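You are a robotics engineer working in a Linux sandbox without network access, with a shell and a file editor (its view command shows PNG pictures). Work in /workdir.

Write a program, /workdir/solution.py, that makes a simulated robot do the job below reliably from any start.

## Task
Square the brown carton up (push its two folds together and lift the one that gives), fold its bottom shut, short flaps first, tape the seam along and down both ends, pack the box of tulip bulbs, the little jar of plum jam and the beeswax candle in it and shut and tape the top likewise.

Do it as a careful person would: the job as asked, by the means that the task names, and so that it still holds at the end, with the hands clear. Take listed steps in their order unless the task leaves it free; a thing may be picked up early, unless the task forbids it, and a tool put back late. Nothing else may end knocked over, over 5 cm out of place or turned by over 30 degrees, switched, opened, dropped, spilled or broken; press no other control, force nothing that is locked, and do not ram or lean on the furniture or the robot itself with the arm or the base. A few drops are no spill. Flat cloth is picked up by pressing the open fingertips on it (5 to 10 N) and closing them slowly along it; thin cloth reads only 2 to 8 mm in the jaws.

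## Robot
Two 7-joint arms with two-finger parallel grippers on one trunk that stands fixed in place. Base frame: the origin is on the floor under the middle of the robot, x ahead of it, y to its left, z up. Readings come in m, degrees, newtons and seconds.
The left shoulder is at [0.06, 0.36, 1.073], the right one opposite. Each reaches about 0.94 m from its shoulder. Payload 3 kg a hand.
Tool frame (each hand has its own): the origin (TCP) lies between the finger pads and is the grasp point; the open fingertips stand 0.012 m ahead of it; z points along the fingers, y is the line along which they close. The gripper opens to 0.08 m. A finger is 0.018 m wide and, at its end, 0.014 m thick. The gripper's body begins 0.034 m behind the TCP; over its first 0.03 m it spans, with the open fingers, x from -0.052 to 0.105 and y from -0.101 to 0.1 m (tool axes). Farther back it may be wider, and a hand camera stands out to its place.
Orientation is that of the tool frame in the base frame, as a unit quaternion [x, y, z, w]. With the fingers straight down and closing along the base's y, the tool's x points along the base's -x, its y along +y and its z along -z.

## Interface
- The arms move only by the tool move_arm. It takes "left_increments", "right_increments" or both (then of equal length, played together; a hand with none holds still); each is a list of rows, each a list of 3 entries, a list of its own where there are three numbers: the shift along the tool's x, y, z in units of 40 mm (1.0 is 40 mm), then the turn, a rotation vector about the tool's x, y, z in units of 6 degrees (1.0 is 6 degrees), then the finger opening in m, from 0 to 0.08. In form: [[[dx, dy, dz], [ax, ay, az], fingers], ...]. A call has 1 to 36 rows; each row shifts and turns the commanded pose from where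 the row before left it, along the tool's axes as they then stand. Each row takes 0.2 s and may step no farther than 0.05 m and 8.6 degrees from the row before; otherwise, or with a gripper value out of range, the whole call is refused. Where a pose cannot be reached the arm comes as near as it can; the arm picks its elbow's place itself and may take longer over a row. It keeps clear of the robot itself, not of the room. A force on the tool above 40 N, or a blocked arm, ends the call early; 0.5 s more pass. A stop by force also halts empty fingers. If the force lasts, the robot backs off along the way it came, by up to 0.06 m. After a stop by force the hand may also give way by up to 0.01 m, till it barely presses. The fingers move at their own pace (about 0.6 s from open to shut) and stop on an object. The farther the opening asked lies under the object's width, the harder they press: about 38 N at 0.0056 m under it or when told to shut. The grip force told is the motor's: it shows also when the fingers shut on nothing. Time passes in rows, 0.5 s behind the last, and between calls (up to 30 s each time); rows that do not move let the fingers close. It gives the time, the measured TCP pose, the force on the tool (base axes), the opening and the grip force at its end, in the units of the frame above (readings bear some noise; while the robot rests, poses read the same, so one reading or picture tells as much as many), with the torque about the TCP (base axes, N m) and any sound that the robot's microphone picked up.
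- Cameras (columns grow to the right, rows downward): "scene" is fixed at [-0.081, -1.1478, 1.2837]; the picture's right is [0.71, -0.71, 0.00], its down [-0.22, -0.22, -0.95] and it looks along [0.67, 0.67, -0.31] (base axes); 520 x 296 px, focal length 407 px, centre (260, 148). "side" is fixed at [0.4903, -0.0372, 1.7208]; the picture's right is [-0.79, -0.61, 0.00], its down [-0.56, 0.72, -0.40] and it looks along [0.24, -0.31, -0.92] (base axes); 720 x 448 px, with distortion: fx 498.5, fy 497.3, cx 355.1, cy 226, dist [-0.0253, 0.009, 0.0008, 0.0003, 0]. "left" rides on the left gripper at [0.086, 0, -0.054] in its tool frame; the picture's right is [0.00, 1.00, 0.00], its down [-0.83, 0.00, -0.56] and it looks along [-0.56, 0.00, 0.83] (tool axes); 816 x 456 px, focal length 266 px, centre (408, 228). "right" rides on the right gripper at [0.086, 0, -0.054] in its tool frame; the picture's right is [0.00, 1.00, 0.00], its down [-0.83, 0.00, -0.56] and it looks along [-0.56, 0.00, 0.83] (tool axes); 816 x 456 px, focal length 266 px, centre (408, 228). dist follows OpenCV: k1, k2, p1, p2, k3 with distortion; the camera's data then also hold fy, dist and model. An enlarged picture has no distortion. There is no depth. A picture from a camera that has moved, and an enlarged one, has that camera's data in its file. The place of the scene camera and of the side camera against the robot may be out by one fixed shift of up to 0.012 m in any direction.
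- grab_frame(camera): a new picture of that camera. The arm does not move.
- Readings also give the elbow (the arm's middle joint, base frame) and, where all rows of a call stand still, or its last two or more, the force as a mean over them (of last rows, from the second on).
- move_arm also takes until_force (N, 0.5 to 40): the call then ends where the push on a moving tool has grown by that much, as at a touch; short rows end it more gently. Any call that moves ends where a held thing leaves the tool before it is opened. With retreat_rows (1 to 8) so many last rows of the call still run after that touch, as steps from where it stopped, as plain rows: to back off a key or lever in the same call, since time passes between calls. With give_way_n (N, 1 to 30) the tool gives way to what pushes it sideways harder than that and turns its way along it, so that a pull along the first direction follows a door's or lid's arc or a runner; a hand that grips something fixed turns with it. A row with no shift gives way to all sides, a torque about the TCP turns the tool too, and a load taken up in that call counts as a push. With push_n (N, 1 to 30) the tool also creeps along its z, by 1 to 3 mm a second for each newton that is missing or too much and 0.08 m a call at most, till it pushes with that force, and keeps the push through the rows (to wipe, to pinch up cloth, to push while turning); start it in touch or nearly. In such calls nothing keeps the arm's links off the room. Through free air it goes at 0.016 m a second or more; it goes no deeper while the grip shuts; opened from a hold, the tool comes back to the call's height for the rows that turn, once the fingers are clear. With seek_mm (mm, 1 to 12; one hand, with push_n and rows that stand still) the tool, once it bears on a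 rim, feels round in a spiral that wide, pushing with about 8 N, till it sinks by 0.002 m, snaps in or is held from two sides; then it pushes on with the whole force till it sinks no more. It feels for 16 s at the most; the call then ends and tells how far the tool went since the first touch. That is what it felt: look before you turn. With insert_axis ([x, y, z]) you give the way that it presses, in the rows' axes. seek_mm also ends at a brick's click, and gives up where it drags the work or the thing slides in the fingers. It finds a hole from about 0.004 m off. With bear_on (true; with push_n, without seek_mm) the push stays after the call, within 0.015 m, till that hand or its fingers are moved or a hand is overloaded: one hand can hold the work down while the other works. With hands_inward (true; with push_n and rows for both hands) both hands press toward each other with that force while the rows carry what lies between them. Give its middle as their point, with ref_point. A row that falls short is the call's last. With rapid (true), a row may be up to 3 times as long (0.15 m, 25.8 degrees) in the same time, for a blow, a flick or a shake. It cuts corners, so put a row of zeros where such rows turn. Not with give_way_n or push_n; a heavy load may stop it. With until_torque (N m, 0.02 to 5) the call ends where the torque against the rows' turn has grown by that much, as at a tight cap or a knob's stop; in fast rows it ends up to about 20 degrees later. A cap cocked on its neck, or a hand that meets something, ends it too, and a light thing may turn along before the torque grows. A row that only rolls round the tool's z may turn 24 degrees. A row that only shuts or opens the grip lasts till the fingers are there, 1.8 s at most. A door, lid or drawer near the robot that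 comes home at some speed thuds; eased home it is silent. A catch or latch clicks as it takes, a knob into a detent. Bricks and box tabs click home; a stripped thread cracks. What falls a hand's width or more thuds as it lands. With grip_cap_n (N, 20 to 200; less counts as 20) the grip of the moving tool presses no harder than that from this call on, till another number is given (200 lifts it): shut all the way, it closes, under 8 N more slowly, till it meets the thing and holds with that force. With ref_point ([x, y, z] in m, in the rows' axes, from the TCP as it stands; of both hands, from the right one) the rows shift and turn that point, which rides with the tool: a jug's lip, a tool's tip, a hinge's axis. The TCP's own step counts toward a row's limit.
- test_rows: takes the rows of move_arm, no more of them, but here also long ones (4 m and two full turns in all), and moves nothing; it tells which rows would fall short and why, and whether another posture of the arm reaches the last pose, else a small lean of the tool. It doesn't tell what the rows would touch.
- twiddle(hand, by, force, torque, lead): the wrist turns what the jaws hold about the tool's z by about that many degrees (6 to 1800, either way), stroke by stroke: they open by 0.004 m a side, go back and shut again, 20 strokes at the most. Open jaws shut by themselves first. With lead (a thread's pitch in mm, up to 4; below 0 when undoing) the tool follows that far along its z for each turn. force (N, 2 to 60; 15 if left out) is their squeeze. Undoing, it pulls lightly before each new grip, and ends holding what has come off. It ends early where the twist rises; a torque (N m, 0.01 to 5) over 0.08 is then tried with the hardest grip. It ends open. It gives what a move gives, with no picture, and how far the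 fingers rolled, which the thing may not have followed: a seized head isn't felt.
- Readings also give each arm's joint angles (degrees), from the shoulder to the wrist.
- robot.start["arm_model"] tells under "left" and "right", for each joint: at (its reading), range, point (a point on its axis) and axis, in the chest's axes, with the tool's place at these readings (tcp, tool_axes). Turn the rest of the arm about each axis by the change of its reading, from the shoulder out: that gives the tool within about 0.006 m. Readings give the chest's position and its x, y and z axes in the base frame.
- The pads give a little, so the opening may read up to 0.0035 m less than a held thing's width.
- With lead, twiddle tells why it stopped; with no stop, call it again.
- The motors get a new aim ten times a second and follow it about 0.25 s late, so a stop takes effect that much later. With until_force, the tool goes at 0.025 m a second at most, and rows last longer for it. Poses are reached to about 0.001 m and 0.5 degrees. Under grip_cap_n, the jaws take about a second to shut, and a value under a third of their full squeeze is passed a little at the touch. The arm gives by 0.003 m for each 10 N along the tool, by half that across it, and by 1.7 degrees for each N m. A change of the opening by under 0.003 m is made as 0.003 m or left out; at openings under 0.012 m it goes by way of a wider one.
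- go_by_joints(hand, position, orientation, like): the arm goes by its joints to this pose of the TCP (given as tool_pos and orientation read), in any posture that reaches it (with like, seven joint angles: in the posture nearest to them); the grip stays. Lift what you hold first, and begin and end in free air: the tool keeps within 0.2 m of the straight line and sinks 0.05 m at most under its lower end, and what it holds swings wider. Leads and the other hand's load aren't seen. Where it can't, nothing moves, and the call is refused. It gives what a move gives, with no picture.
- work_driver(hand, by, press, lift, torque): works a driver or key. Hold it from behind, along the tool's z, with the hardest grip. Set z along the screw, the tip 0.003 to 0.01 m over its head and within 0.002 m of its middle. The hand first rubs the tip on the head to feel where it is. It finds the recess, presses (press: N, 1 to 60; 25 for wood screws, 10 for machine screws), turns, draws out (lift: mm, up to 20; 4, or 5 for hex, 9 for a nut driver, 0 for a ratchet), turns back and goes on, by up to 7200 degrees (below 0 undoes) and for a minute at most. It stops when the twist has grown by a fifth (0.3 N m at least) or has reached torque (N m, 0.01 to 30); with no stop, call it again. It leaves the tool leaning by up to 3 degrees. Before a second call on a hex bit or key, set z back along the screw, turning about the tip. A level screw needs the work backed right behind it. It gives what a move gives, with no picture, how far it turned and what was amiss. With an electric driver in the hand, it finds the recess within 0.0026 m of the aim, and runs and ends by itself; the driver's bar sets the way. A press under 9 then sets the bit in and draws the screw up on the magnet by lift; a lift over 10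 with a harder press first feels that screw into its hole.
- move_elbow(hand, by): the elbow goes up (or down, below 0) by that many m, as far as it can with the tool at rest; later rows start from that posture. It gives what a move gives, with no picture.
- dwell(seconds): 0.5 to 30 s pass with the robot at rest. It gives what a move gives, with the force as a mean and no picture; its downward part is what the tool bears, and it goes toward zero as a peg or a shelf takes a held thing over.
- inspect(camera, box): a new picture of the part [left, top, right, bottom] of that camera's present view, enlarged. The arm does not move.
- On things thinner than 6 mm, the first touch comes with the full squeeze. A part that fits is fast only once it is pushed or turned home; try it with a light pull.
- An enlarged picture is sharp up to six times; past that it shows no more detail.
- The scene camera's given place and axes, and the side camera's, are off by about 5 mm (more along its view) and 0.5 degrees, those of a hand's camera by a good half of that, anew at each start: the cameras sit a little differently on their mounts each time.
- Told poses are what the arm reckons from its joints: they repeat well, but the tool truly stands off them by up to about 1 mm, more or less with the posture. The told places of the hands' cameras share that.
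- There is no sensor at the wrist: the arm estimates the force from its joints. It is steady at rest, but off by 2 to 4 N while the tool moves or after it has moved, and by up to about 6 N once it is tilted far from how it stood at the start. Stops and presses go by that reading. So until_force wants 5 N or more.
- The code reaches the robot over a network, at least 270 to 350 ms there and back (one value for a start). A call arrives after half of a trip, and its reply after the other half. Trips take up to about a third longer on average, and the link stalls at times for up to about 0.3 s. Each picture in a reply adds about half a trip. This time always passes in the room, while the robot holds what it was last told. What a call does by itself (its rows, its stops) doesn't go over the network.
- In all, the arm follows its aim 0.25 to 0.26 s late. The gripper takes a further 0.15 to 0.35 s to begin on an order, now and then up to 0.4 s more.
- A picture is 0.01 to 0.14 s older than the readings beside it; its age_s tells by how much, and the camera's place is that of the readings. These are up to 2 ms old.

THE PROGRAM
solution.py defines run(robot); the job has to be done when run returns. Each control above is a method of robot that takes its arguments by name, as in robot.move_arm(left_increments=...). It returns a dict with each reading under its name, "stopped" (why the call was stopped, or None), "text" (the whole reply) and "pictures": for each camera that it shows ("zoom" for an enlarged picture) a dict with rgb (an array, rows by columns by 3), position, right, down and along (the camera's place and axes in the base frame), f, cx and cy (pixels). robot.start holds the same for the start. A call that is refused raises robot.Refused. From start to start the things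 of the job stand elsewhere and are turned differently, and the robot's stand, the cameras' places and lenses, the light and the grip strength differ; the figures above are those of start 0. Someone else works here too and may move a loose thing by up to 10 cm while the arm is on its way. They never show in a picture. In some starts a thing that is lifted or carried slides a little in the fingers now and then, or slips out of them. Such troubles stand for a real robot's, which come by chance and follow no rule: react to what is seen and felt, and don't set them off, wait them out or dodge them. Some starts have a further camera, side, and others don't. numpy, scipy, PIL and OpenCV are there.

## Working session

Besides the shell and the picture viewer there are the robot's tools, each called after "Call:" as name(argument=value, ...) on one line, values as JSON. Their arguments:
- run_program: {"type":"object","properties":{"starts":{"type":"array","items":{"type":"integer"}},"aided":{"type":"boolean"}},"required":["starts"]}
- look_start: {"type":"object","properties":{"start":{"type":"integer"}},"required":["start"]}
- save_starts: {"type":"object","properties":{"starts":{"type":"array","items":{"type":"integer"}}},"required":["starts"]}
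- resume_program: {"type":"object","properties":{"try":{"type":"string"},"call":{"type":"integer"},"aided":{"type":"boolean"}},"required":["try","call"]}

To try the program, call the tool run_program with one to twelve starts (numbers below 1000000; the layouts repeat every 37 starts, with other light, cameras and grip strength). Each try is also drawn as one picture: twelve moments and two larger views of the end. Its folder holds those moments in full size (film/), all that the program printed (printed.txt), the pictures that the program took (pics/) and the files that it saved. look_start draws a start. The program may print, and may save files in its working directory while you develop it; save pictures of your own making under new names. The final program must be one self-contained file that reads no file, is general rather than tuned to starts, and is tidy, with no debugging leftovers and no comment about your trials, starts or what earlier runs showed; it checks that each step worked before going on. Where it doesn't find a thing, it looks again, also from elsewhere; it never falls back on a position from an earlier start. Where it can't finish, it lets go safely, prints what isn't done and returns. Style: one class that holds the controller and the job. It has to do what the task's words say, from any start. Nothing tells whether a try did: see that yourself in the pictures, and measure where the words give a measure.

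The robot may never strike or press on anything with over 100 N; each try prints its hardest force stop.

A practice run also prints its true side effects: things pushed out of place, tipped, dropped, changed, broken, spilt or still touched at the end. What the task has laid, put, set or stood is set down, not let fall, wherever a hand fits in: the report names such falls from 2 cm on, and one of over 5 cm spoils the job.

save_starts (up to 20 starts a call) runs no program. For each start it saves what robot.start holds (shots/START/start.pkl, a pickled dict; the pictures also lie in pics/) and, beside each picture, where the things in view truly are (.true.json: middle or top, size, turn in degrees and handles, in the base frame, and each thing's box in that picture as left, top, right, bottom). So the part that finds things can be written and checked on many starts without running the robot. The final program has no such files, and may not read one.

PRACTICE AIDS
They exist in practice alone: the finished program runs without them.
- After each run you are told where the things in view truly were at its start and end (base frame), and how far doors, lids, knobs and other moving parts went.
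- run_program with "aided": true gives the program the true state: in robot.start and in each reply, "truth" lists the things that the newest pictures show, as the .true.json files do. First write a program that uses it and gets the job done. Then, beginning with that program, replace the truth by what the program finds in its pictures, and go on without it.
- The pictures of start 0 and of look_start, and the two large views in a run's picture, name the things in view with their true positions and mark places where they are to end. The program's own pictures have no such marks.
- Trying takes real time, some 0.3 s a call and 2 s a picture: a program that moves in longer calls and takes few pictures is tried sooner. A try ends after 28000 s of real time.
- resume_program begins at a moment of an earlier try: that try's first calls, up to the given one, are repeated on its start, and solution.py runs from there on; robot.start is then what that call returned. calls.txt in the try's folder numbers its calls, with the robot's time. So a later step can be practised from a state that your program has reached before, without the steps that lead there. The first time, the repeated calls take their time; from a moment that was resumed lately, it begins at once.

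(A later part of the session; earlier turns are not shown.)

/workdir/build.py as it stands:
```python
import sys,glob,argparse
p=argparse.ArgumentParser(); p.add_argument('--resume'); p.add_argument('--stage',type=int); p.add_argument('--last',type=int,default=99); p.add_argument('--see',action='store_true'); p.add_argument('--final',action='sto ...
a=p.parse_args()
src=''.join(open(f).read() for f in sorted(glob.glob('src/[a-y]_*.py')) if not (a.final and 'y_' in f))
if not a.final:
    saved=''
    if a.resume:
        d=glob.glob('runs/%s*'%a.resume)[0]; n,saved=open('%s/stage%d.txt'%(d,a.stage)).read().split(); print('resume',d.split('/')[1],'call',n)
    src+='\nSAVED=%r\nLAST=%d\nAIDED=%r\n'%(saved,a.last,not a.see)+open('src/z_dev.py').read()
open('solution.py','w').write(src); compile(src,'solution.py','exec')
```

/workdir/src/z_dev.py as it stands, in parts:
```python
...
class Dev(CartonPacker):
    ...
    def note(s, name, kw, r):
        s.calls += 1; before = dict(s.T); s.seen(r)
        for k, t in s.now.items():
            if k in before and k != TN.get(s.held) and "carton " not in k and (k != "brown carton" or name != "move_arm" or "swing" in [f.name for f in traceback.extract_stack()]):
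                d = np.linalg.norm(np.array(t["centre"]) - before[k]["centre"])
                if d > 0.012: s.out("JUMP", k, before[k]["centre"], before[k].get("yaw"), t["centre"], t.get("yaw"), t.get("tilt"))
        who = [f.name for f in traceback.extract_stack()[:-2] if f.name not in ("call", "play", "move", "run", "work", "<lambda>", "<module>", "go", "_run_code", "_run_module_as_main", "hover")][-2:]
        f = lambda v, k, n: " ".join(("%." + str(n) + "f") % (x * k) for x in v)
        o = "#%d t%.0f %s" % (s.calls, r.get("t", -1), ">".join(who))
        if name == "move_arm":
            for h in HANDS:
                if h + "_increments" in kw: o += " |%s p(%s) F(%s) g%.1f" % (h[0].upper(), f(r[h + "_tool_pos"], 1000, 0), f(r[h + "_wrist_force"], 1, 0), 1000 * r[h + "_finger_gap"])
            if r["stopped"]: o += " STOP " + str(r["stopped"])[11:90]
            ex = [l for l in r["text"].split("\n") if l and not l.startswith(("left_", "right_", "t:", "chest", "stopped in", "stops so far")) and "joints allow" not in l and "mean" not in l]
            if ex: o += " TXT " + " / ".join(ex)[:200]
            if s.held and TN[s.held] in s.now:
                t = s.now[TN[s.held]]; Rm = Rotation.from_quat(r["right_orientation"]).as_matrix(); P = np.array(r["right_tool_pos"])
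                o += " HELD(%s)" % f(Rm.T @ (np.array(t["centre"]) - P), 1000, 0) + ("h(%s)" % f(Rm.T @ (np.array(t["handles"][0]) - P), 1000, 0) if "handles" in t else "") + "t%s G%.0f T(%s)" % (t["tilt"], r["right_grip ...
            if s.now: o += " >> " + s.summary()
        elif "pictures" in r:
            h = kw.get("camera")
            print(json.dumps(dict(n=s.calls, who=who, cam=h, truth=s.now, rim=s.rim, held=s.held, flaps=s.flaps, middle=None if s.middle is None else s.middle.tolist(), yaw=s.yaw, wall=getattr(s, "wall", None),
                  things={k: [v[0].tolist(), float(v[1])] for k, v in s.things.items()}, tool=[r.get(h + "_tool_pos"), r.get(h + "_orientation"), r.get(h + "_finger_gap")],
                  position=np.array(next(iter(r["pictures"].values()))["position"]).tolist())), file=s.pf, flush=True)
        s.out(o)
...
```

```bash
cd /workdir && cat src/a_head.py src/b_motion.py src/c_vision.py
```

```text
"""Makes up a flat carton, packs it and tapes it shut, with two arms and their hand cameras.

A pose is (position, rotation matrix, finger opening) of a tool in the base frame.
The carton's axes are `a` along its long walls and `n` across them.
"""
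import itertools
import re

import cv2
import numpy as np
from scipy.optimize import least_squares
from scipy.spatial.transform import Rotation, Slerp

HANDS = ("left", "right")
UP = np.array([0.0, 0.0, 1.0])
TABLE = 0.77
OPEN = 0.08
TIP = 0.012                         # the fingertips stand this far ahead of the TCP

# The carton: wall middles from its centre, flap length, card thickness, hinge heights.
HALF_A, HALF_N, FLAP, CARD = 0.1018, 0.0717, 0.071, 0.003
LONG_WALL, SHORT_WALL = 0.2, 0.14
RIM_BOTTOM_UP, RIM_UPRIGHT, SHORT_DROP = 0.167, 0.098, 0.004
FLOOR = 0.0075

# Places where both arms reach well.
FLAT_PLACE, FLAT_YAW = np.array([0.675, -0.19, TABLE]), -90.0
WORK_PLACE, STAND_YAW, TAPE_YAW = np.array([0.624, -0.15, TABLE]), -80.0, -20.0
WORK_EDGE = -0.47                   # loose things wait to the right of this line

TULIPS, JAR, CANDLE, GUN = "box of tulip bulbs", "jar of plum jam", "beeswax candle", "tape gun"
# Half length, half width, corner radius and height of each loose thing.
SHAPES = {TULIPS: (0.045, 0.026, 0.0, 0.042), JAR: (0.027, 0.027, 0.027, 0.068),
          CANDLE: (0.024, 0.024, 0.024, 0.054), GUN: (0.154, 0.063, 0.02, 0.058)}
# The hand is longer than the carton, so it goes in diagonally and tilted. For each good: its
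# place along a and n, the hand's heading from a, its roll and pitch, and how deep it grips.
PACKING = {TULIPS: (0.049, 0.005, -61, 17, 22, 0.016), JAR: (-0.056, 0.031, 66, 17, 15, 0.020),
           CANDLE: (-0.044, -0.030, -67, -17, 14, 0.016)}

HANDLE = 0.024                                  # the width of the gun's handle
GUN_GRIP = np.array([-0.030, -0.017, 0.03])     # on the handle next to the roll, from the middle of the gun's foot
ROLLER = np.array([-0.171, -0.033, 0.0])        # the roller's axle from that grip; x runs to the handle's end
ROLLER_RADIUS, TAIL = 0.012, 0.052              # the tape goes this far down the ends
GUN_PITCH = 17.5                                # pitched so, the hand's camera braces the handle against the gun's weight


def unit(v):
    return np.asarray(v, float) / np.linalg.norm(v)


def turn(axis, degrees):
    return Rotation.from_rotvec(unit(axis) * np.radians(degrees)).as_matrix()


def heading(yaw):
    return np.array([np.cos(np.radians(yaw)), np.sin(np.radians(yaw)), 0.0])


def axes(yaw):
    return heading(yaw), heading(yaw + 90)


def wrap(degrees, period=360):
    return (degrees + period / 2) % period - period / 2


def frame(z, x):
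    """The rotation whose z axis is z and whose x axis lies nearest to x."""
    z = unit(z)
    x = unit(x - z * (x @ z))
    return np.column_stack([x, np.cross(z, x), z])


def leaning(toward, lean, camera):
    """Fingers down, the wrist leaning `toward` a side by `lean` degrees, the camera on side `camera`."""
    return frame(-UP * np.cos(np.radians(lean)) - toward * np.sin(np.radians(lean)), camera)


def by_tip(tip, rotation, gap):
    return tip - rotation[:, 2] * TIP, rotation, gap


def shifted(pose, by):
    return (pose[0] + by, *pose[1:])


def by_hand(left, right):
    """The list of poses of each hand that is given one pose or several."""
    return {hand: [way] if isinstance(way[0], np.ndarray) else list(way)
            for hand, way in zip(HANDS, (left, right)) if way is not None}


def together(*pairs):
    """From pairs of poses (left, right), the way of each hand; None for a hand without poses."""
    return [None if way[0] is None else way for way in zip(*pairs)]


def apart(left, right):
    """The two poses drawn apart till both hands have room to turn, or None where they have it."""
    lack = 0.25 - (left[0][1] - right[0][1])
    return (shifted(left, heading(90) * lack / 2), shifted(right, heading(-90) * lack / 2)) if lack > 0.03 else None


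def spaced(first, last, step=10):
    return np.linspace(first, last, int(np.ceil(abs(last - first) / step)) + 1)


def angle_between(first, second):
    return np.degrees(Rotation.from_matrix(first.T @ second).magnitude())


def block_distance(points, middle, yaw, shape):
    """How far the points lie outside an upright block with rounded corners."""
    half_a, half_n, radius, height = shape
    local = np.abs((points - middle) @ np.column_stack(axes(yaw))) - [half_a - radius, half_n - radius]
    sideways = np.linalg.norm(np.maximum(local, 0), axis=-1) + np.minimum(local.max(-1), 0) - radius
    return np.maximum(sideways, points[..., 2] - TABLE - height)


def hand_underside(gap):
    """Points of the hand that could meet something below it, in the tool frame."""
    fingers = [(x, s * (gap / 2 + y), z) for x in (-0.009, 0.009) for s in (-1, 1)
               for y, z in ((0, TIP), (0.014, TIP), (0.025, -0.021))]
    body = [(x, y, -0.034) for x in (-0.02, 0.02) for y in np.linspace(-0.102, 0.102, 9)]
    fittings = [(x, y, -0.043) for x in (-0.052, 0.075, 0.103) for y in (-0.02, 0.02)]
    return np.array(fingers + body + fittings)


class CartonPacker:
    """The controller and the job. A step that fails raises RuntimeError."""

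    def __init__(self, robot):
        self.robot = robot
        self.state = robot.start
        self.arms = {hand: self.arm_model(hand) for hand in HANDS}
        self.aim = {hand: (*self.pose(hand), OPEN) for hand in HANDS}
        self.held = None                # what the right hand holds
        self.heard = ""
        self.things = {}                # name: (middle of its foot, yaw)
        self.middle = self.yaw = None   # the carton's foot
        self.wall = 2.0                 # the angle between its walls
        self.rim = None                 # height of the upper long flaps' hinges
        self.flaps = {}                 # the upper flaps' angles by outward direction; inward is positive
        self.mount = {hand: np.zeros(6) for hand in HANDS}

    # ---------------------------------------------------------------- arms

    def arm_model(self, hand):
        model, chest = self.state["arm_model"][hand], np.array(self.state["chest position"])
        return {"at": np.radians(model["at"]), "range": np.radians(model["range"]).T,
                "point": np.array(model["point"]) + chest, "axis": np.array([unit(x) for x in model["axis"]]),
                "tcp": np.array(model["tcp"]) + chest,
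                "tool": Rotation.from_matrix(np.array(model["tool_axes"]).T).as_matrix()}

    def pose(self, hand):
        return (np.array(self.state[hand + "_tool_pos"], float),
                Rotation.from_quat(self.state[hand + "_orientation"]).as_matrix())

    def force(self, hand):
        return np.array(self.state[hand + "_wrist_force"], float)

    def gap(self, hand):
        return self.state[hand + "_finger_gap"]

    def joints(self, hand):
        return np.radians(self.state[hand + "_joint angles"])

    def forward(self, hand, joints):
        """The tool's position and rotation at these joint angles, and the Jacobian."""
        arm = self.arms[hand]
        turns = Rotation.from_rotvec(arm["axis"] * (joints - arm["at"])[:, None]).as_matrix()
        rotation, shift = np.eye(3), np.zeros(3)
        points, directions = np.zeros((7, 3)), np.zeros((7, 3))
        for i in range(7):
            points[i], directions[i] = rotation @ arm["point"][i] + shift, rotation @ arm["axis"][i]
            shift = shift + rotation @ (arm["point"][i] - turns[i] @ arm["point"][i])
            rotation = rotation @ turns[i]
        tcp = rotation @ arm["tcp"] + shift
        return tcp, rotation @ arm["tool"], np.vstack([np.cross(directions, tcp - points).T, 0.3 * directions.T])

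    def solve(self, hand, pose, joints, rounds=40):
        """Joint angles for the pose, away from the joints' ends, and how strained they are."""
        low, high = self.arms[hand]["range"]
        for left in range(rounds, 0, -1):
            position, rotation, jacobian = self.forward(hand, joints)
            error = np.r_[pose[0] - position, 0.3 * Rotation.from_matrix(pose[1] @ rotation.T).as_rotvec()]
            inverse = jacobian.T @ np.linalg.inv(jacobian @ jacobian.T + 2e-4 * np.eye(6))
            change = inverse @ error
            if left > 8:
                pull = -0.6 * ((2 * joints - low - high) / (high - low)) ** 5
                pull[2] -= 0.08 * joints[2]
                change += pull - inverse @ (jacobian @ pull)
            joints = np.clip(joints + change * min(1, 0.3 / (np.abs(change).max() + 1e-9)), low, high)
        strain = np.sum(((2 * joints - low - high) / (high - low)) ** 6) + 0.1 * abs(joints[2]) + 0.3 * (joints[5] < 0)
        return joints, strain + 1000 * np.linalg.norm(error)

    def posture(self, hand, pose, then=(), forearm=(0, 80, -80)):
        """The least strained posture for the pose, from which the poses `then` can be followed."""
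        reach = pose[0] - self.arms[hand]["point"][0]
        swing = np.degrees(np.arctan2(reach[1], reach[0])) * self.arms[hand]["axis"][0, 2]
        options = []
        for twist, roll in itertools.product(forearm, (-45, 60, -150)):
            first, strain = self.solve(hand, pose, np.radians([swing, 30, 0, 100, twist, 60, roll]))
            joints = first
            for later in then if strain < 3 else ():
                joints, later_strain = self.solve(hand, later, joints, 20)
                strain = max(strain, later_strain)
            options.append((strain, first))
        return min(options, key=lambda option: option[0])

    @staticmethod
    def rows_between(start, end, step, spin):
        return max(np.linalg.norm(end[0] - start[0]) / step, angle_between(start[1], end[1]) / spin)

    def move(self, left=None, right=None, step=0.04, spin=8.0, settle=0, slack=0.004, **options):
        """Straight moves through a pose or a list of poses for each hand, the hands in step.

        A row goes `step` m and `spin` degrees at most, and a stretched arm may fall short by `slack`.
        Returns whether it ended at an asked-for touch.
        """
        given = by_hand(left, right)
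        length = max(map(len, given.values()))
        ways = {hand: [self.aim[hand]] + way + way[-1:] * (length - len(way)) for hand, way in given.items()}
        path = {hand: [] for hand in ways}
        for i in range(length):
            count = max(1, int(np.ceil(max(self.rows_between(*way[i:i + 2], step, spin) for way in ways.values()) - 1e-6)))
            for hand, way in ways.items():
                (start, rotation, _), (end, final, gap) = way[i:i + 2]
                twist = Rotation.from_matrix(rotation.T @ final).as_rotvec()
                path[hand] += [(start + (end - start) * part, rotation @ Rotation.from_rotvec(twist * part).as_matrix(), gap)
                               for part in np.arange(1, count + 1) / count]
        return self.play({hand: poses + poses[-1:] * settle for hand, poses in path.items()}, slack, options)

    def rows(self, hand, poses):
        return [[(before[1].T @ (after[0] - before[0]) / 0.04).tolist(),
                 (np.degrees(Rotation.from_matrix(before[1].T @ after[1]).as_rotvec()) / 6).tolist(), float(after[2])]
                for before, after in zip([self.aim[hand]] + poses, poses)]

    def in_reach(self, hand, poses):
        return "fall short" not in self.robot.test_rows(**{hand + "_increments": self.rows(hand, poses)})["text"]

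    def play(self, path, slack, options):
        total = len(next(iter(path.values())))
        for first in range(0, total, 36):
            rows = {hand + "_increments": self.rows(hand, poses[first:first + 36]) for hand, poses in path.items()}
            self.state = self.robot.move_arm(**rows, **options)
            text, stop = self.state["text"], self.state["stopped"]
            self.heard += " ".join(re.findall(r"heard: .*", text))
            self.aim.update({hand: poses[first:first + 36][-1] for hand, poses in path.items()})
            if stop:
                self.take_stock(HANDS)
                if "as was asked" in stop:
                    return True
                if "left the tool" in stop and self.held is None:
                    done = first + int(re.search(r"row (\d+)", stop).group(1)) - 1
                    return self.move(**{hand: poses[min(done, total - 1):] for hand, poses in path.items()}, **options)
                raise RuntimeError(stop)
            if "out of reach" in text:
                short = max(np.linalg.norm(self.pose(hand)[0] - self.aim[hand][0]) for hand in path)
                self.take_stock([hand for hand in path if hand + " hand out of reach" in text])
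                if short > slack:
                    raise RuntimeError("a pose was out of reach")
        return False

    def take_stock(self, hands):
        """Counts further moves from where the hands really are."""
        self.aim.update({hand: (*self.pose(hand), self.aim[hand][2]) for hand in hands})

    def hover(self, left=None, right=None, step=0.03, **options):
        """A move that ends at rest in free air."""
        self.move(left, right, step, settle=1, **options)
        self.take_stock(by_hand(left, right))

    def travel(self, left=None, right=None, pace=1.0):
        """A move through free air; two hands keep far enough apart to turn.

        Of a list of poses it goes to the first, in a posture that suits the others as well.
        """
        ways = by_hand(left, right)
        start = len(ways) == 2 and apart(self.aim["left"], self.aim["right"])
        end = len(ways) == 2 and apart(ways["left"][0], ways["right"][0])
        if start:
            self.move(*start, slack=0.05)
        if end:
            self.swing({hand: [pose] + ways[hand] for hand, pose in zip(HANDS, end)}, pace)
            self.hover(ways["left"][0], ways["right"][0], slack=0.03)
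        else:
            self.swing(ways, pace)

    def swing(self, ways, pace):
        """Goes along the joints, so that the wrists wind the right way round."""
        parts, curves, count = np.linspace(0, 1, 25), {}, 2
        for hand, (goal, *then) in ways.items():
            start, end = self.joints(hand), self.posture(hand, goal, then)[1]
            positions, rotations, _ = map(np.array, zip(*[self.forward(hand, start + (end - start) * part) for part in parts]))
            for pose, index, share in ((self.aim[hand], 0, 1 - parts), (goal, -1, parts)):
                positions += np.outer(share, pose[0] - positions[index])
                twist = Rotation.from_matrix(pose[1] @ rotations[index].T).as_rotvec()
                rotations = Rotation.from_rotvec(np.outer(share, twist)).as_matrix() @ rotations
            positions[:, 2] = np.maximum(positions[:, 2], np.linspace(positions[0, 2], positions[-1, 2], 25))
            poses = list(zip(positions, rotations))
            rows = max(self.rows_between(*pair, 0.05 * pace, 8.5 * pace) for pair in zip(poses, poses[1:]))
            count = max(count, int(np.ceil(25 * rows)))
            curves[hand] = positions, Slerp(parts, Rotation.from_matrix(rotations)), goal[2]
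        times = np.linspace(0, 1, count + 1)[1:]
        self.hover(step=0.05, spin=8.59, slack=0.03, **{
            hand: [(np.array([np.interp(t, parts, column) for column in positions.T]), slerp(t).as_matrix(), gap) for t in times]
            for hand, (positions, slerp, gap) in curves.items()})

    def grip(self, hand, gap, **options):
        self.move(**{hand: (*self.aim[hand][:2], gap)}, **options)

    def rise(self, height, hands=HANDS):
        """Lifts the hands straight up till their TCPs are at least this high over the table."""
        lifts = {hand: TABLE + height - self.aim[hand][0][2] for hand in hands}
        ways = {hand: shifted(self.aim[hand], UP * lift) for hand, lift in lifts.items() if lift > 0.005}
        if ways:
            self.move(**ways, slack=0.1)

    @staticmethod
    def rest_pose(hand):
        position = {"left": [0.45, 0.30, TABLE + 0.33], "right": [0.53, -0.48, TABLE + 0.33]}[hand]
        return np.array(position), frame(-UP, heading(180)), OPEN

    # ---------------------------------------------------------------- looking

    def look(self, hand):
        return self.robot.grab_frame(camera=hand)["pictures"][hand]

    def survey(self):
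        rotation = frame(-UP, heading(180))
        self.rise(0.3)
        self.travel((np.array([0.55, -0.03, TABLE + 0.33]), rotation, OPEN), (np.array([0.55, -0.52, TABLE + 0.33]), rotation, OPEN))
        self.find_all()
        self.travel(left=self.rest_pose("left"))
```

```bash
cd /workdir && cat src/d_job.py
```

```text
    # ---------------------------------------------------------------- loose things

    def clearance(self, points, skip):
        """The least distance of the points from all loose things but one."""
        return np.min([block_distance(points, *place, SHAPES[name]).min(-1) + (name == skip)
                       for name, place in self.things.items()], axis=0)

    @staticmethod
    def grasp_pose(name, foot, yaw, pitch=0, depth=0.0, gap=OPEN):
        """The hand on an upright thing, its camera toward `yaw` and raised by `pitch` degrees."""
        if name == GUN:
            return foot + turn(UP, yaw) @ GUN_GRIP, leaning(-heading(yaw), GUN_PITCH, -heading(yaw)), min(gap, 0.06)
        return by_tip(foot + UP * (SHAPES[name][3] - depth), leaning(-heading(yaw), pitch, heading(yaw)), gap)

    def ease(self, name, pose):
        """How hard the pose is for the right hand: strain of the arm and lack of room."""
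        room = self.clearance(pose[0] + hand_underside(pose[2]) @ pose[1].T, name)
        return self.posture("right", pose, forearm=(0,))[0] + 500 * max(0.0, 0.012 - room)

    def pick(self, name, pitch=0, depth=0.0):
        """Takes a thing with the right hand and lifts it."""
        for _ in range(4):
            foot, yaw = self.things[name]
            options = {GUN: [0], TULIPS: [0, 180]}.get(name, range(0, 360, 30))
            twist = min(options, key=lambda twist: self.ease(name, self.grasp_pose(name, foot, yaw + twist, pitch, depth)))
            pose = self.grasp_pose(name, foot, yaw + twist, pitch, depth)
            self.travel(right=[shifted(pose, UP * (0.16 if name == GUN else 0.12)), pose])
            if self.find_thing(name) > 0.02:
                continue
            foot, yaw = self.things[name]
            pose = self.grasp_pose(name, foot, yaw + twist, pitch, depth)
            back = -heading(yaw) * 0.008 * (name == GUN)
            self.hover(right=shifted(pose, back + UP * 0.05))
            self.move(right=shifted(pose, back), step=0.02)
            if name == GUN:             # a finger is slid up to the roll, which then braces the grip
                self.grip("right", HANDLE + 0.003)
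                self.move(right=shifted(self.aim["right"], -1.5 * back), step=0.003, settle=1)
                self.things[GUN] = foot - 0.5 * back, yaw
            self.grip("right", 0.0, grip_cap_n=200 if name == GUN else 20)
            if -0.007 < self.gap("right") - (HANDLE if name == GUN else 2 * SHAPES[name][1]) < 0.003:
                self.held = name
                self.move(right=shifted(self.aim["right"], UP * 0.085), step=0.02)
                return
            self.grip("right", pose[2])
            self.rise(0.18, ["right"])
        raise RuntimeError("could not take hold of the " + name)

    def set_down(self, pose):
        """Lowers what the right hand holds till it stands, and lets it go."""
        self.hover(right=shifted(pose, UP * 0.02), step=0.025)
        self.move(right=shifted(pose, -UP * 0.003), step=0.004, until_force=6)
        self.held = None
        self.grip("right", min(OPEN, self.gap("right") + 0.014))

    def stand_down(self, name, foot, yaw, pitch=0, depth=0.0):
        """Carries the held thing to a place on the table."""
        pose = self.grasp_pose(name, foot, yaw, pitch, depth, 0.0)
        self.travel(right=[shifted(pose, UP * (0.22 if name == GUN else 0.085)), pose], pace=0.7)
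        self.set_down(pose)
        self.things[name] = foot, yaw
        self.rise(0.18, ["right"])

    def free_spot(self, name, pitch, depth):
        """A place for a good outside the work area and off the flat carton's way there."""
        half_a, half_n = SHAPES[name][:2]
        ring = [(x * half_a, y * half_n, 0) for x, y in itertools.product((-1, 0, 1), repeat=2)]
        options = []
        for yaw in (90, 135, 180, 225, 270):
            feet = np.array([(x, y, TABLE) for x in np.arange(0.54, 0.84, 0.01) for y in np.arange(WORK_EDGE - 0.22, WORK_EDGE, 0.01)])
            outline = feet[:, None] + ring @ turn(UP, yaw).T
            room = np.min([self.clearance(outline, name), WORK_EDGE + 0.02 - outline[..., 1].max(1), outline[..., 0].min(1) - 0.52]
                          + [block_distance(outline, self.middle + (FLAT_PLACE - self.middle) * part, self.yaw, (0.17, 0.119, 0, 0.01)).min(1)
                             for part in np.linspace(0, 1, 5)], axis=0)
            room = np.minimum(room, 0.035) - 0.04 * np.abs(feet[:, 0] - 0.68)
            for index in np.argsort(-room)[:12:4]:
                pose = self.grasp_pose(name, feet[index], yaw, pitch, depth, 2 * half_n + 0.014)
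                options.append((self.ease(name, pose) - 100 * room[index], feet[index], yaw))
        return min(options, key=lambda option: option[0])[1:]

    def make_room(self):
        """Stands the goods aside that are where the carton is to be made up."""
        for name in (TULIPS, CANDLE, JAR):
            if self.things[name][0][1] + SHAPES[name][1] > WORK_EDGE:
                self.pick(name, 8, 0.02)
                self.stand_down(name, *self.free_spot(name, 8, 0.02), 8, 0.02)

    # ---------------------------------------------------------------- squaring up

    @property
    def a(self):
        return heading(self.yaw)

    @property
    def n(self):
        return heading(self.yaw + 90)

    def approach(self, ways):
        """Travels over the carton and looks, till it is where the hands expect it. ways() gives their poses."""
        for _ in range(4):
            left, right = ways()
            self.travel(left, right)
            if self.find_carton(list(by_hand(left, right))) < 0.02:
                return
        raise RuntimeError("the carton is not where it was seen")

    def lay_flat(self):
        """Slides the flat carton to its place under the fingertips: with one hand till both reach it."""
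        def hands(part, height):
            away, twist = FLAT_PLACE - self.middle, np.clip(wrap(FLAT_YAW - self.yaw), -50, 50)
            tip = self.middle + away * part + UP * (0.0095 + height)
            if not both:
                return None, by_tip(tip, leaning(heading(180), 8, heading(180)), OPEN)
            reach = 0.12 / max(1.0, 1.2 * abs(heading(-90 - twist / 2) @ self.n))
            out = heading(90 + twist * (part - 0.5))
            return [by_tip(tip + out * reach * side, frame(-UP, out * side), 0.03) for side in (1, -1)]

        for _ in range(6):
            distance = np.linalg.norm(FLAT_PLACE - self.middle)
            if distance < 0.02 and abs(wrap(FLAT_YAW - self.yaw)) < 4:
                return
            both = distance < 0.05
            self.approach(lambda: together(hands(0, 0.14), hands(1, 0)))
            self.hover(*hands(0, 0.01))
            self.move(*hands(0, -0.005), step=0.004, settle=1)
            self.move(*together(*[hands(part, -0.005) for part in np.linspace(0, 1, 6)[1:]]), step=0.01, spin=3, settle=1)
            self.move(*together(hands(1, 0.03), hands(1, 0.12)), slack=0.05)
            self.rise(0.24, ["right"])
            self.middle, self.yaw = FLAT_PLACE, self.yaw + both * np.clip(wrap(FLAT_YAW - self.yaw), -50, 50)
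            self.find_carton(["right"])
        raise RuntimeError("the flat carton would not slide to its place")

    def push_folds(self, extra):
        """Pushes the two folds together and lifts the one that gives; the left hand stays at its fold."""
        def finger(fold, out, lean, height):
            tilt = np.radians(lean)
            return by_tip(fold + out * 0.009 * np.cos(tilt) + UP * (0.009 * abs(np.sin(tilt)) + height), leaning(out, lean, out), 0.0)

        def hands(angle, squeeze, height=0.0):
            a, swing = self.a, np.radians(angle)
            near = self.middle - a * (LONG_WALL + SHORT_WALL) / 2
            far = near + a * LONG_WALL + SHORT_WALL * (a * np.cos(swing) + UP * np.sin(swing))
            return (finger(near + a * squeeze, -a, np.interp(angle, [35, 75], [4, 30]), height + 0.0007),
                    finger(far - a * squeeze, a, np.interp(angle, [20, 45], [8, -8]), height - np.interp(angle, [25, 55], [0, 0.004])))

        start = self.wall
        self.approach(lambda: together(hands(start, -0.018, 0.12), hands(85, 0)))
        self.hover(*hands(start, -0.018, 0.012))
        self.move(*together(hands(start, -0.018), hands(start, 0.006)), step=0.004, settle=1)
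        if start < 15:
            self.move(*together(*[hands(angle, squeeze + extra) for angle, squeeze in ((6, 0.009), (10, 0.012), (15, 0.012))]),
                      step=0.003, settle=1)
        self.move(*together(*[hands(angle, np.interp(angle, [20, 30, 45, 75, 85], [0.010, 0.005, 0.0025, 0.0025, 0]))
                              for angle in spaced(max(start, 20), 85, 5)]), step=0.01, spin=3, settle=1)
        self.move(right=[hands(angle, 0.002 - 0.0005 * (85 - angle))[1] for angle in spaced(80, 40)], step=0.015)
        self.wall = max(start, 34)

    def corner_pose(self, angle, press):
        """The right fingertips astride the raised fold of the opened carton."""
        a, gap, swing = self.a, 0.024, np.radians(angle)
        rotation = leaning(a, 90 - np.interp(angle, [60, 90, 120, 170], [35, 48, 62, 85]), -self.n)
        fold = self.middle + a * (LONG_WALL - SHORT_WALL) / 2 + UP * 0.0035 + SHORT_WALL * (a * np.cos(swing) + UP * np.sin(swing))
        inward = -a * np.cos(swing / 2) - UP * np.sin(swing / 2)
        depth = gap / 2 / np.tan(swing / 2) - 0.0035 / np.sin(swing / 2)
        return by_tip(fold + inward * (depth + press), rotation, gap)

    def bend_square(self):
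        """Bends the walls well past square, so that they spring back to square."""
        self.rise(0.2, ["right"])
        self.travel(right=[shifted(self.corner_pose(60, -0.10), UP * 0.04)] + [self.corner_pose(x, 0) for x in (45, 90, 135)])
        self.find_carton(["right"])
        if self.wall < 22:
            raise RuntimeError("the flat carton did not open")
        self.move(right=self.corner_pose(self.wall, -0.025), step=0.03)
        self.move(right=self.corner_pose(self.wall, 0.008), step=0.005)
        self.move(right=[self.corner_pose(angle, 0.008) for angle in spaced(self.wall + 3, 75, 5)], step=0.01, spin=3)
        angles, backing = spaced(78, 108, 5), self.aim["left"]
        self.move([shifted(backing, -self.a * 0.0013 * (angle - 76)) for angle in angles],
                  [shifted(self.corner_pose(angle, 0.006), -UP * 0.002) for angle in angles], step=0.01, spin=3)
        self.move(left=[shifted(self.aim["left"], UP * up - self.a * back) for up, back in ((0.01, 0.03), (0.25, 0.04))], slack=0.05)
        angle = 125
        self.move(right=[self.corner_pose(x, 0.006) for x in spaced(110, angle, 5)], step=0.01, spin=3, settle=2)
        while angle < 140 and np.linalg.norm(self.force("right")) < 15:
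            angle += 4
            self.move(right=self.corner_pose(angle, 0.006), step=0.005, settle=2)
        self.move(right=[self.corner_pose(x, 0.003 - 0.0006 * max(0, 110 - x)) for x in spaced(angle, 70)], step=0.015, spin=3)
        self.move(right=shifted(self.corner_pose(75, -0.11), UP * 0.05))
        self.wall = 87
        self.find_carton(HANDS)

    def square_up(self):
        for extra in (0.0, 0.003, 0.005):
            if self.wall < 15:
                self.lay_flat()
            self.push_folds(extra)
            self.bend_square()
            if abs(self.wall - 90) < 15:
                return
        raise RuntimeError("the carton does not stay square")

    # ---------------------------------------------------------------- moving the carton

    @staticmethod
    def clamp_pose(point, inward, toward, tilt, gap):
        """Fingertips flat on a wall at `point`, the fingers tilted `toward` a direction along it."""
        tilt = np.radians(tilt)
        rotation = frame(inward * np.cos(tilt) + toward * np.sin(tilt), -toward)
        return by_tip(point - inward * 0.009 * abs(np.sin(tilt)), rotation, gap)

    def carry(self, clamp, lift, squeeze):
        """Takes the carton between both hands along clamp(side, part, squeeze), part from 0 to 1."""
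        def hands(part, press, height=0.0):
            return [shifted(clamp(side, part, press), UP * height) for side in (-1, 1)]

        parts = np.linspace(0, 1, 19)
        self.approach(lambda: together(hands(0, -0.05, 0.14), *[hands(part, 0, lift(part)) for part in parts[::3]]))
        self.hover(*together(hands(0, -0.04), hands(0, -0.012)))
        self.move(*hands(0, squeeze), step=0.004, settle=2)
        self.check_clamp()
        self.move(*hands(0, squeeze, lift(0)), step=0.01)
        self.move(*together(*[hands(part, squeeze, lift(part)) for part in parts[1:]]), step=0.02, spin=5, settle=1)
        self.check_clamp()
        self.move(*hands(1, squeeze, -0.001), step=0.004, settle=1)
        self.move(*hands(1, -0.03), step=0.01)
        self.move(*hands(1, -0.06, 0.2), slack=0.05)

    def check_clamp(self):
        between = unit(self.pose("left")[0] - self.pose("right")[0])
        if (self.force("left") - self.force("right")) @ between / 2 < 3:
            raise RuntimeError("the carton is not between the hands")

    def stand_bottom_up(self):
        """Tips the squared tube onto its top flaps."""
        def clamp(side, part, squeeze):
            swing = np.radians(self.wall)
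            start = self.middle + self.a * SHORT_WALL / 2 * (np.cos(swing) - 1) + UP * (0.003 + SHORT_WALL / 2 * np.sin(swing))
            a = heading(self.yaw + (STAND_YAW - self.yaw) * part)
            tipped = turn(a, -90 * part)
            point = start + (WORK_PLACE + UP * 0.118 - start) * part + tipped @ (UP + a / np.tan(swing)) * 0.02
            return self.clamp_pose(point + side * a * (HALF_A + CARD / 2 - squeeze), -side * a, tipped @ turn(a, 40) @ -UP, 10, 0.035)

        self.carry(clamp, lambda part: np.interp(part, [0, 1 / 3, 2 / 3, 1], [0.03, 0.06, 0.05, 0.02]), 0.004)
        self.stands(STAND_YAW, RIM_BOTTOM_UP)

    def turn_over(self):
        """Turns the carton end over end onto its taped bottom."""
        def clamp(side, part, squeeze):
            start, n = self.middle + UP * 0.108, heading(self.yaw + (TAPE_YAW - self.yaw) * part + 90)
            point = start + (WORK_PLACE + UP * 0.063 - start) * part - side * n * (HALF_N + CARD / 2 - squeeze)
            return self.clamp_pose(point, side * n, turn(n, 180 * part) @ UP, np.interp(part, [0, 1 / 3, 2 / 3, 1], [-14, -6, 6, 14]), 0.05)

        self.carry(clamp, lambda part: np.interp(part, np.arange(7) / 6, [0.022, 0.075, 0.087, 0.085, 0.082, 0.07, 0.022]), 0.005)
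        self.stands(TAPE_YAW, RIM_UPRIGHT)

    def stands(self, yaw, rim):
        """Looks at the carton that was just set down with its upper flaps standing."""
        self.middle, self.yaw, self.rim, self.wall = WORK_PLACE, yaw, rim, 90
        self.flaps = dict.fromkeys((0, 90, 180, 270), 0.0)
        self.view_carton()

    def view_carton(self):
        """Looks at the standing carton with both hands, from the two sides that they reach best."""
< truncated lines 263-277 >
...avel(left=self.rest_pose("left"))
            self.approach(lambda: (None, [pinch(0, 0.04, 0.09), pinch(1, 0.04)]))
            self.move(right=[pinch(0, 0.04, 0.05), pinch(0, 0.04)], step=0.02)
            self.grip("right", 0.0, grip_cap_n=20)
            self.move(right=[pinch(part, 0.0, 0.001) for part in np.linspace(0, 1, 7)[1:]], step=0.015, spin=5)
            self.grip("right", 0.04)
            self.middle, self.yaw = WORK_PLACE, TAPE_YAW
            self.view_carton()
        raise RuntimeError("the carton would not slide to the taping place")

    # ---------------------------------------------------------------- flaps

    def flap_frame(self, flap, angle):
        """The middle of the flap's hinge, the direction to its free edge and its outer face's normal."""
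        out, fold = heading(self.yaw + flap), np.radians(angle)
        reach, height = (HALF_N, self.rim) if flap % 180 else (HALF_A, self.rim - SHORT_DROP)
        return self.middle + out * reach + UP * height, UP * np.cos(fold) - out * np.sin(fold), out * np.cos(fold) + UP * np.sin(fold)

    def on_flap(self, flap, angle, side, rotation, radius, clear=0.0):
        """Where a fingertip touches the flap's outer (side 1) or inner (side -1) face."""
        hinge, along, face = self.flap_frame(flap, angle)
        x, y, z = rotation.T
        face, point = face * side, hinge + along * radius
        if z @ face > 0:                # the flap's edge bears on the finger's flank
            face, point = unit(face - z * (z @ face)), hinge + along * FLAP + z * (FLAP - radius)
        return point + face * (CARD / 2 + clear + 0.009 * abs(face @ x) + 0.007 * abs(face @ y))

    def both_fingers(self, flap, angle, side, lean, clear=0.0, radius=0.056, gap=0.04, roll=0):
        """Both fingertips side by side on a flap, the camera outward; `roll` leans the wrist along the hinge."""
        out = heading(self.yaw + flap)
        rotation = turn(out, roll) @ leaning(out, lean, out)
        return by_tip(self.on_flap(flap, angle, side, rotation, radius, clear), rotation, gap)

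    def sweep(self, flaps, pose, last):
        """Moves two opposite flaps at once, so that the pushes cancel. pose(flap, angle, clear)."""
        def hands(angle, clear=0.0, height=0.0):
            return [shifted(pose(flap, angle, clear), UP * height) for flap in flaps]

        first = (min if last > 0 else max)(self.flaps[flap] for flap in flaps)
        angles, back = spaced(first, last), spaced(last, 0.45 * last)
        self.rise(self.rim + 0.13)
        self.approach(lambda: together(hands(first, 0.013, 0.09), *[hands(angle) for angle in angles[::3]]))
        self.move(*together(hands(first, 0.013, 0.05), hands(first, 0.013)), step=0.025)
        self.move(*together(*map(hands, angles)), step=0.012, settle=2)
        self.move(*together(*map(hands, back), hands(back[-1], 0.01, 0.03)), step=0.015)
        self.flaps.update(dict.fromkeys(flaps, 0.5 * last))

    def fold_bottom_shorts(self):
        """Folds the short flaps in deep, the hands passing between the standing long flaps."""
        def pose(flap, angle, clear):
            out = heading(self.yaw + flap)
            rotation = leaning(out, 15, -self.n)
            tip = self.on_flap(flap, angle, 1, rotation, np.interp(angle, [45, 90, 135], [0.05, 0.042, 0.045]), clear)
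            return by_tip(tip + rotation[:, 1] * np.sign(rotation[:, 1] @ out) * (OPEN / 2 + 0.007), rotation, OPEN)

        self.sweep((180, 0), pose, 135)
        self.view_carton()

    def spread_top(self):
        """Bends the top flaps outward, so that a hand can reach down into the carton."""
        self.sweep((90, 270), lambda flap, angle, clear: self.both_fingers(flap, angle, -1, 20, clear), -115)
        self.sweep((180, 0), lambda flap, angle, clear: self.both_fingers(
            flap, angle, -1, 12 if flap else 3, clear, gap=0.0, roll=np.interp(angle, [-100, -40], [10, 18])), -110)
        self.view_carton()

    def fold_top_shorts(self):
        def pose(flap, angle, clear):
            lean = np.interp(angle, [-60, 60], [10, 28] if flap else [-5, 18])
            return self.both_fingers(flap, angle, 1, lean, clear, np.interp(angle, [0, 45, 90], [0.057, 0.055, 0.04]), 0.0, 15)

        self.sweep((180, 0), pose, 106)
        self.view_carton()

    def hold_shorts(self):
        """The left hand catches the near short flap with one finger, follows it in and so gets the other over the far one."""
        def pose(along, height, roll):
            rotation = turn(self.n, -roll) @ leaning(self.n, 5, self.n)
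            near_finger = self.middle - self.a * along + self.n * 0.047 + UP * (self.rim - SHORT_DROP + CARD / 2 + height)
            return by_tip(near_finger + rotation[:, 1] * np.sign(rotation[:, 1] @ self.a) * (OPEN / 2 + 0.007), rotation, OPEN)

        def on_edge(angle, height=0.0):
            return pose(HALF_A + 0.002 - FLAP * np.sin(np.radians(angle)), FLAP * np.cos(np.radians(angle)) + height, 15)

        self.approach(lambda: ([on_edge(40, 0.07), pose(0.047, 0, 0)], self.folding(270, min(self.flaps[270], 10), 0.03, 0.06)))
        start = min(self.flaps[180], 60)
        self.move(left=on_edge(start, 0.012), step=0.02)
        self.move(left=[on_edge(angle) for angle in spaced(start, start + 20, 5)] + [pose(0.047, -0.003, 0)], step=0.006, spin=3, settle=2)

    def folding(self, flap, angle, clear=0.0, height=0.0):
        """Both fingertips on a long flap that is being folded in."""
        out = heading(self.yaw + flap)
        if self.flaps[flap] < -15:
            pose = self.both_fingers(flap, angle, 1, np.interp(angle, [-50, 30], [10, 28]), clear,
                                     np.interp(angle, [0, 45, 90], [0.057, 0.055, 0.037]), 0.02)
        else:                           # pressed on its edge, a standing flap folds without tipping the carton
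            hinge, along, face = self.flap_frame(flap, angle)
            rotation = leaning(out, 28, out)
            tip = hinge + along * np.interp(angle, [0, 45, 60, 90], [0.069, 0.067, 0.06, 0.037])
            pose = by_tip(tip + face * np.interp(angle, [45, 90], [0.0015, 0.004]) - rotation[:, 2] * clear, rotation, 0.02)
        return shifted(pose, -self.a * 0.025 * (out @ self.n) + UP * (height - np.interp(angle, [80, 90], [0, 0.005])))

    def fold_longs(self):
        """Creases the long flaps down; the left hand holds the short flaps till the first long one lies on them."""
        def fold(hand, flap):
            start = min(self.flaps[flap], 10)
            self.travel(**{hand: [self.folding(flap, start, 0.03, 0.06), self.folding(flap, 90)]})
            self.move(**{hand: self.folding(flap, start, 0.016)}, step=0.02)
            self.move(**{hand: [self.folding(flap, angle) for angle in spaced(start, 90)]}, step=0.007, settle=2)
            self.check_shut(hand)

        self.hold_shorts()
        fold("right", 270)
        self.move(left=[shifted(self.aim["left"], UP * up + self.n * out) for up, out in ((0.11, 0), (0.13, 0.06))], step=0.025)
        fold("left", 90)
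        self.move(*[[shifted(self.aim[hand], UP * up + self.n * out * side) for up, out in ((0.03, 0.005), (0.06, 0.02), (0.11, 0.05))]
                    for hand, side in zip(HANDS, (1, -1))], step=0.015)
        self.flaps = {0: 88.0, 180: 88.0, 90: 40.0, 270: 40.0}
        self.view_carton()

    def hold_longs(self):
        """The left hand presses both long flaps shut at their near end, a finger on each."""
        def across(angle, height=0.0):
            hinge, along, face = self.flap_frame(90, angle)
            touch = hinge + along * 0.052 + face * CARD / 2 - self.middle
            tip = self.middle - self.a * 0.065 + UP * (touch[2] + 0.002 + height)
            return by_tip(tip, leaning(-self.a, 12, -self.a), min(OPEN, 2 * np.linalg.norm(touch[:2])))

        self.approach(lambda: ([across(30, 0.09), across(90)], None))
        self.hover(left=across(30, 0.025))
        self.move(left=[across(angle) for angle in spaced(30, 90)] + [across(90, -0.006)], step=0.005, settle=2)
        self.check_shut("left")

    def check_shut(self, hand):
        """The hand must bear on a flap that lies level."""
        position, rotation = self.pose(hand)
        height = (position + rotation[:, 2] * TIP)[2] - 0.009 * abs(rotation[2, 0]) - TABLE - self.rim
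        if self.force(hand)[2] < 4 or not -0.003 < height < 0.008:
            raise RuntimeError("a long flap did not fold flat")

    # ---------------------------------------------------------------- tape

    def gun_pose(self, along, height, lean):
        """The roller's axle at `along` on the seam and `height` over the top; the handle leans on by `lean`."""
        rotation = frame(self.n, UP * np.cos(np.radians(lean)) - self.a * np.sin(np.radians(lean)))
        return self.middle - self.a * along + UP * (self.rim + CARD + height) - rotation @ ROLLER, turn(rotation[:, 1], -GUN_PITCH) @ rotation, 0.0

    def roll(self, *points, **options):
        self.move(right=[self.gun_pose(*point) for point in points], **options)
        if abs(self.gap("right") - HANDLE) > 0.004:
            raise RuntimeError("the tape gun is not fast in the fingers")

    def press_on_end(self, side, height, lean, force):
        """Feels for an end wall with the roller. Returns how far out its axle is when it presses with that force."""
        out = HALF_A + CARD / 2 + ROLLER_RADIUS + 0.005
        self.roll((side * out, height, lean), step=0.01, settle=5)
        free, gap, felt = self.force("right"), self.gap("right"), -4.0
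        for _ in range(8):
            out -= 0.0005 * (force - felt)
            self.roll((side * out, height, lean), step=0.003, settle=4)
            felt = max(0.0, (free - self.force("right")) @ self.a * side)
            if felt > force - 1 or (felt > 3 and self.gap("right") > gap + 0.0004):
                return out
        raise RuntimeError("the roller did not find the carton's end")

    def steepest(self, side, leans):
        """The first of these leans at which the arm reaches along that end. Steep, the grip bears the most."""
        for lean in leans:
            way = [(side * 0.1, 0.02, 10 + side * 30), (side * 0.113, 0.01, lean), (side * 0.122, -TAIL, lean)]
            if self.in_reach("right", [self.gun_pose(*point) for point in way]):
                return lean
        raise RuntimeError("the carton's ends are out of the tape gun's reach")

    def tape(self):
        """Tapes up the far end, along the seam and down the near end, while the left hand holds the carton."""
        def corner(side, out, angle, lean):
            radius = np.interp(angle, [0, 90], [out - HALF_A - CARD / 2, 0.0095])
            return side * (HALF_A + CARD / 2 + radius * np.cos(np.radians(angle))), radius * np.sin(np.radians(angle)), lean

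        def beside_seam(height):
            return by_tip(self.middle + self.n * 0.058 + UP * (self.rim + CARD + 0.005 + height), leaning(self.n, 32, self.n), OPEN)

        self.pick(GUN)
        self.rise(0.3, ["right"])
        self.hold_longs()
        self.travel(right=[self.gun_pose(-0.14, 0.05, -25), self.gun_pose(0, 0, 10), self.gun_pose(0.11, -TAIL, 60)], pace=0.75)
        self.find_roller()
        far = self.steepest(-1, range(-48, -20, 4))
        self.roll((-0.125, 0.02, far), step=0.02, spin=5)
        self.heard = ""
        out = self.press_on_end(-1, -TAIL, far, 6.5)
        self.roll((-out, -TAIL + 0.02, far), step=0.004, settle=1)
        if "rip" not in self.heard:
            raise RuntimeError("the tape did not stick")
        self.roll(*[corner(-1, out, angle, far) for angle in (0, 20, 40, 60)], corner(-1, out, 90, far + 12), step=0.004, spin=4)
        self.roll((-0.095, 0.0095, -20), (-0.08, 0.009, -10), (-0.05, 0.009, -5), step=0.005, spin=4, settle=2)
        lifted = shifted(self.aim["left"], UP * 0.07 - self.a * 0.02)
        self.move(left=lifted, step=0.015)
        self.move(left=shifted(lifted, self.n * 0.15))
        self.travel(left=[shifted(beside_seam(0.06), self.n * 0.07), beside_seam(0)])
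        self.move(left=beside_seam(0.01), step=0.02)
        self.move(left=beside_seam(-0.007), step=0.004, settle=1)
        self.roll((0.0, 0.009, 10), (0.05, 0.009, 20), (0.095, 0.009, 30), step=0.008, settle=1)
        near = self.steepest(1, range(88, 60, -4))
        self.roll(*[corner(1, 0.113, angle, np.interp(angle, [0, 90], [near, 38])) for angle in (90, 60, 30, 0)], step=0.003, spin=5)
        out = self.press_on_end(1, -0.005, near, 7)
        self.roll((out, -TAIL, near), step=0.004, settle=2)
        lean = 48
        while "snap" not in self.heard and lean > 30:
            lean -= 4
            self.roll((out, -TAIL, lean), step=0.015, spin=4, settle=2)
        if "snap" not in self.heard:
            raise RuntimeError("the tape was not cut")
        self.roll((0.16, -TAIL, lean), step=0.008)
        self.move(shifted(self.aim["left"], UP * 0.1 + self.n * 0.08), self.gun_pose(0.17, 0.08, lean), step=0.02)
        self.roll((0.05, 0.15, 10))
        self.stand_down(GUN, *self.things[GUN])
        self.flaps = dict.fromkeys(self.flaps, 90.0)
        self.view_carton()

    # ---------------------------------------------------------------- packing

    def pack(self, name):
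        along, across, bearing, roll, pitch, depth = PACKING[name]

        def inside(height):
            foot = self.middle + self.a * along + self.n * across + UP * (FLOOR + SHAPES[name][1] * abs(np.sin(np.radians(roll))))
            position, rotation, _ = self.grasp_pose(name, np.zeros(3), self.yaw + bearing, pitch, depth)
            tilt = turn(heading(self.yaw + bearing), roll)
            return foot + tilt @ position + UP * height, tilt @ rotation, 0.0

        self.travel(left=(self.middle + self.n * 0.26 + UP * 0.24, leaning(self.n, 10, self.n), OPEN))
        self.pick(name, pitch, depth)
        self.rise(0.21, ["right"])
        self.travel(right=[inside(0.16), inside(0)], pace=0.6)
        self.find_carton(HANDS)
        self.hover(right=inside(0.15))
        self.set_down(inside(0))
        self.move(right=shifted(self.aim["right"], UP * 0.05), step=0.01)
        del self.things[name]
        self.view_carton()

    # ---------------------------------------------------------------- the job

    def steps(self):
        return [self.survey, self.make_room, self.square_up, self.stand_bottom_up,
                self.fold_bottom_shorts, self.swing_round, self.fold_longs, self.tape, self.turn_over, self.spread_top,
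                lambda: self.pack(TULIPS), lambda: self.pack(JAR), lambda: self.pack(CANDLE),
                self.fold_top_shorts, self.fold_longs, self.tape]

    def recover(self):
        if self.held and self.gap("right") < 0.01:
            self.held = None
            self.grip("right", OPEN)
            self.rise(0.3)
            self.find_all()
            return True
```

```bash
cd /workdir && sed -n 258,290p src/d_job.py && sed -i 's/elif "pictures" in r:/elif kw.get("camera"):/' src/z_dev.py && python3 build.py --resume 072_start1 --stage 7; cat lg; cat sm
```

```text
        self.flaps = dict.fromkeys((0, 90, 180, 270), 0.0)
        self.view_carton()

    def view_carton(self):
        """Looks at the standing carton with both hands, from the two sides that they reach best."""
        out = self.n if self.yaw > -50 else -self.a
        self.rise(self.rim + 0.11)
        self.travel(*[(self.middle + out * 0.13 * side + UP * (self.rim + 0.17), frame(-UP, out * side), OPEN) for side in (1, -1)])
        self.find_carton(HANDS)

    def swing_round(self):
        """Slides the open carton to the taping place by a standing long flap."""
        def pinch(part, gap, height=0.0):
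            a, n = axes(self.yaw + (TAPE_YAW - self.yaw) * part)
            return self.middle + (WORK_PLACE - self.middle) * part - n * HALF_N + UP * (self.rim + 0.051 + height), frame(-UP, -a), gap

        for _ in range(3):
            if np.linalg.norm(WORK_PLACE - self.middle) < 0.015 and abs(TAPE_YAW - self.yaw) < 5:
                return
            self.travel(left=self.rest_pose("left"))
            self.approach(lambda: (None, [pinch(0, 0.04, 0.09), pinch(1, 0.04)]))
            self.move(right=[pinch(0, 0.04, 0.05), pinch(0, 0.04)], step=0.02)
            self.grip("right", 0.0, grip_cap_n=20)
            self.move(right=[pinch(part, 0.0, 0.001) for part in np.linspace(0, 1, 7)[1:]], step=0.015, spin=5)
            self.grip("right", 0.04)
            self.middle, self.yaw = WORK_PLACE, TAPE_YAW
            self.view_carton()
        raise RuntimeError("the carton would not slide to the taping place")

    # ---------------------------------------------------------------- flaps

    def flap_frame(self, flap, angle):
        """The middle of the flap's hinge, the direction to its free edge and its outer face's normal."""
resume 072_start1 call 122
#!/bin/bash
# lg [run-glob|-] [sed] [width]
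cd /workdir; if [ -z "$1" ] || [ "$1" = "-" ]; then ds=$(ls -d runs/* | tail -1); else ds=$(ls -d runs/$1); fi; date +%H:%M
for d in $ds; do echo $d; sed -e "${2:-s/a/a/}" $d/log.txt | cut -c1-${3:-200}; done
#!/bin/bash
# summary of runs: failures, jumps, stops
cd /workdir; date +%H:%M; for d in $(ls -d runs/$1*); do echo "== $d $(grep '^===' $d/log.txt | tail -1)"; grep -E -B${2:-1} 'FAILED|JUMP' $d/log.txt | grep -v '^--' | cut -c1-${3:-230}; grep -E 'MOVED|out of reach|blocked' $d/log.txt | cut -c1-${3:-230}; cat $d/printed.txt | tail -5; done
```

Call:
resume_program(try="072_start1", call=122, aided=true)

```text
start 1: the program ran to its end; ended at 806 s after 242 calls; force stops 0; side effects: none; picture: runs/073_start1/film.png
truly, at the start (base frame, m): brown carton middle [0.708, -0.217, 0.772], turned -102.0 degrees; box of tulip bulbs middle [0.594, -0.022, 0.791], turned 125.0 degrees; brown carton inside top [0.667, -0.208, 0.843], turned -102.0 degrees; little jar of plum jam middle [0.716, -0.522, 0.804], turned -94.0 degrees; beeswax candle middle [0.737, -0.052, 0.797], turned -83.0 degrees; brown carton back bottom flap middle [0.597, -0.336, 0.781], turned to 0.0 degrees (shut 90.0, open 0.0); brown carton right bottom flap middle [0.595, -0.367, 0.774], turned to -0.0 degrees (shut 90.0, open 0.0); brown carton left bottom flap middle [0.636, -0.171, 0.778], turned to 0.0 degrees (shut 90.0, open 0.0); brown carton back wall middle [0.679, -0.353, 0.781], turned to 178.0 degrees (shut 90.0, open 0.0); brown carton front bottom flap middle [0.626, -0.199, 0.772], turned to 0.0 degrees (shut 90.0, open 0.0); brown carton left wall middle [0.714, -0.187, 0.778], turned to 2.0 degrees (shut 90.0, open 0.0); brown carton back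 top flap middle [0.761, -0.371, 0.781], turned to 0.0 degrees (shut 90.0, open 0.0)
truly, at the end (base frame, m): brown carton middle [0.603, -0.217, 0.82], turned 162.0 degrees; box of tulip bulbs middle [0.668, -0.158, 0.798], turned 101.0 degrees; brown carton inside top [0.626, -0.148, 0.778], turned 162.0 degrees; little jar of plum jam middle [0.578, -0.099, 0.811], turned 47.0 degrees; beeswax candle middle [0.574, -0.162, 0.804], turned -176.0 degrees; brown carton front top flap middle [0.614, -0.183, 0.868], turned to 90.3 degrees (shut 90.0, open 0.0); brown carton left top flap middle [0.685, -0.17, 0.864], turned to 89.9 degrees (shut 90.0, open 0.0); brown carton right top flap middle [0.56, -0.125, 0.864], turned to 89.9 degrees (shut 90.0, open 0.0); brown carton back top flap middle [0.631, -0.112, 0.868], turned to 90.3 degrees (shut 90.0, open 0.0); brown carton front bottom flap middle [0.614, -0.183, 0.772], turned to 90.0 degrees (shut 90.0, open 0.0)
truly, parts that move: brown carton back bottom flap turns from 90 (shut) to 0 (open) degrees: 0 at the start, -3.2 to 90.3 on the way, 90 at the end; brown carton right bottom flap turns from 90 (shut) to 0 (open) degrees: -0 at the start, -0 to 132.9 on the way, 89.7 at the end; brown carton left bottom flap turns from 90 (shut) to 0 (open) degrees: 0 at the start, 0 to 130.1 on the way, 89.7 at the end; brown carton back wall turns from 90 (shut) to 0 (open) degrees: 178 at the start, 45 to 178 on the way, 92.6 at the end; brown carton front bottom flap turns from 90 (shut) to 0 (open) degrees: 0 at the start, 0 to 90.5 on the way, 90 at the end; brown carton left wall turns from 90 (shut) to 0 (open) degrees: 2 at the start, 2 to 135 on the way, 87.4 at the end; brown carton back top flap turns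 from 90 (shut) to 0 (open) degrees: 0 at the start, -112.9 to 90.3 on the way, 90.3 at the end; brown carton left top flap turns from 90 (shut) to 0 (open) degrees: 0 at the start, -109.9 to 101.4 on the way, 89.9 at the end
```

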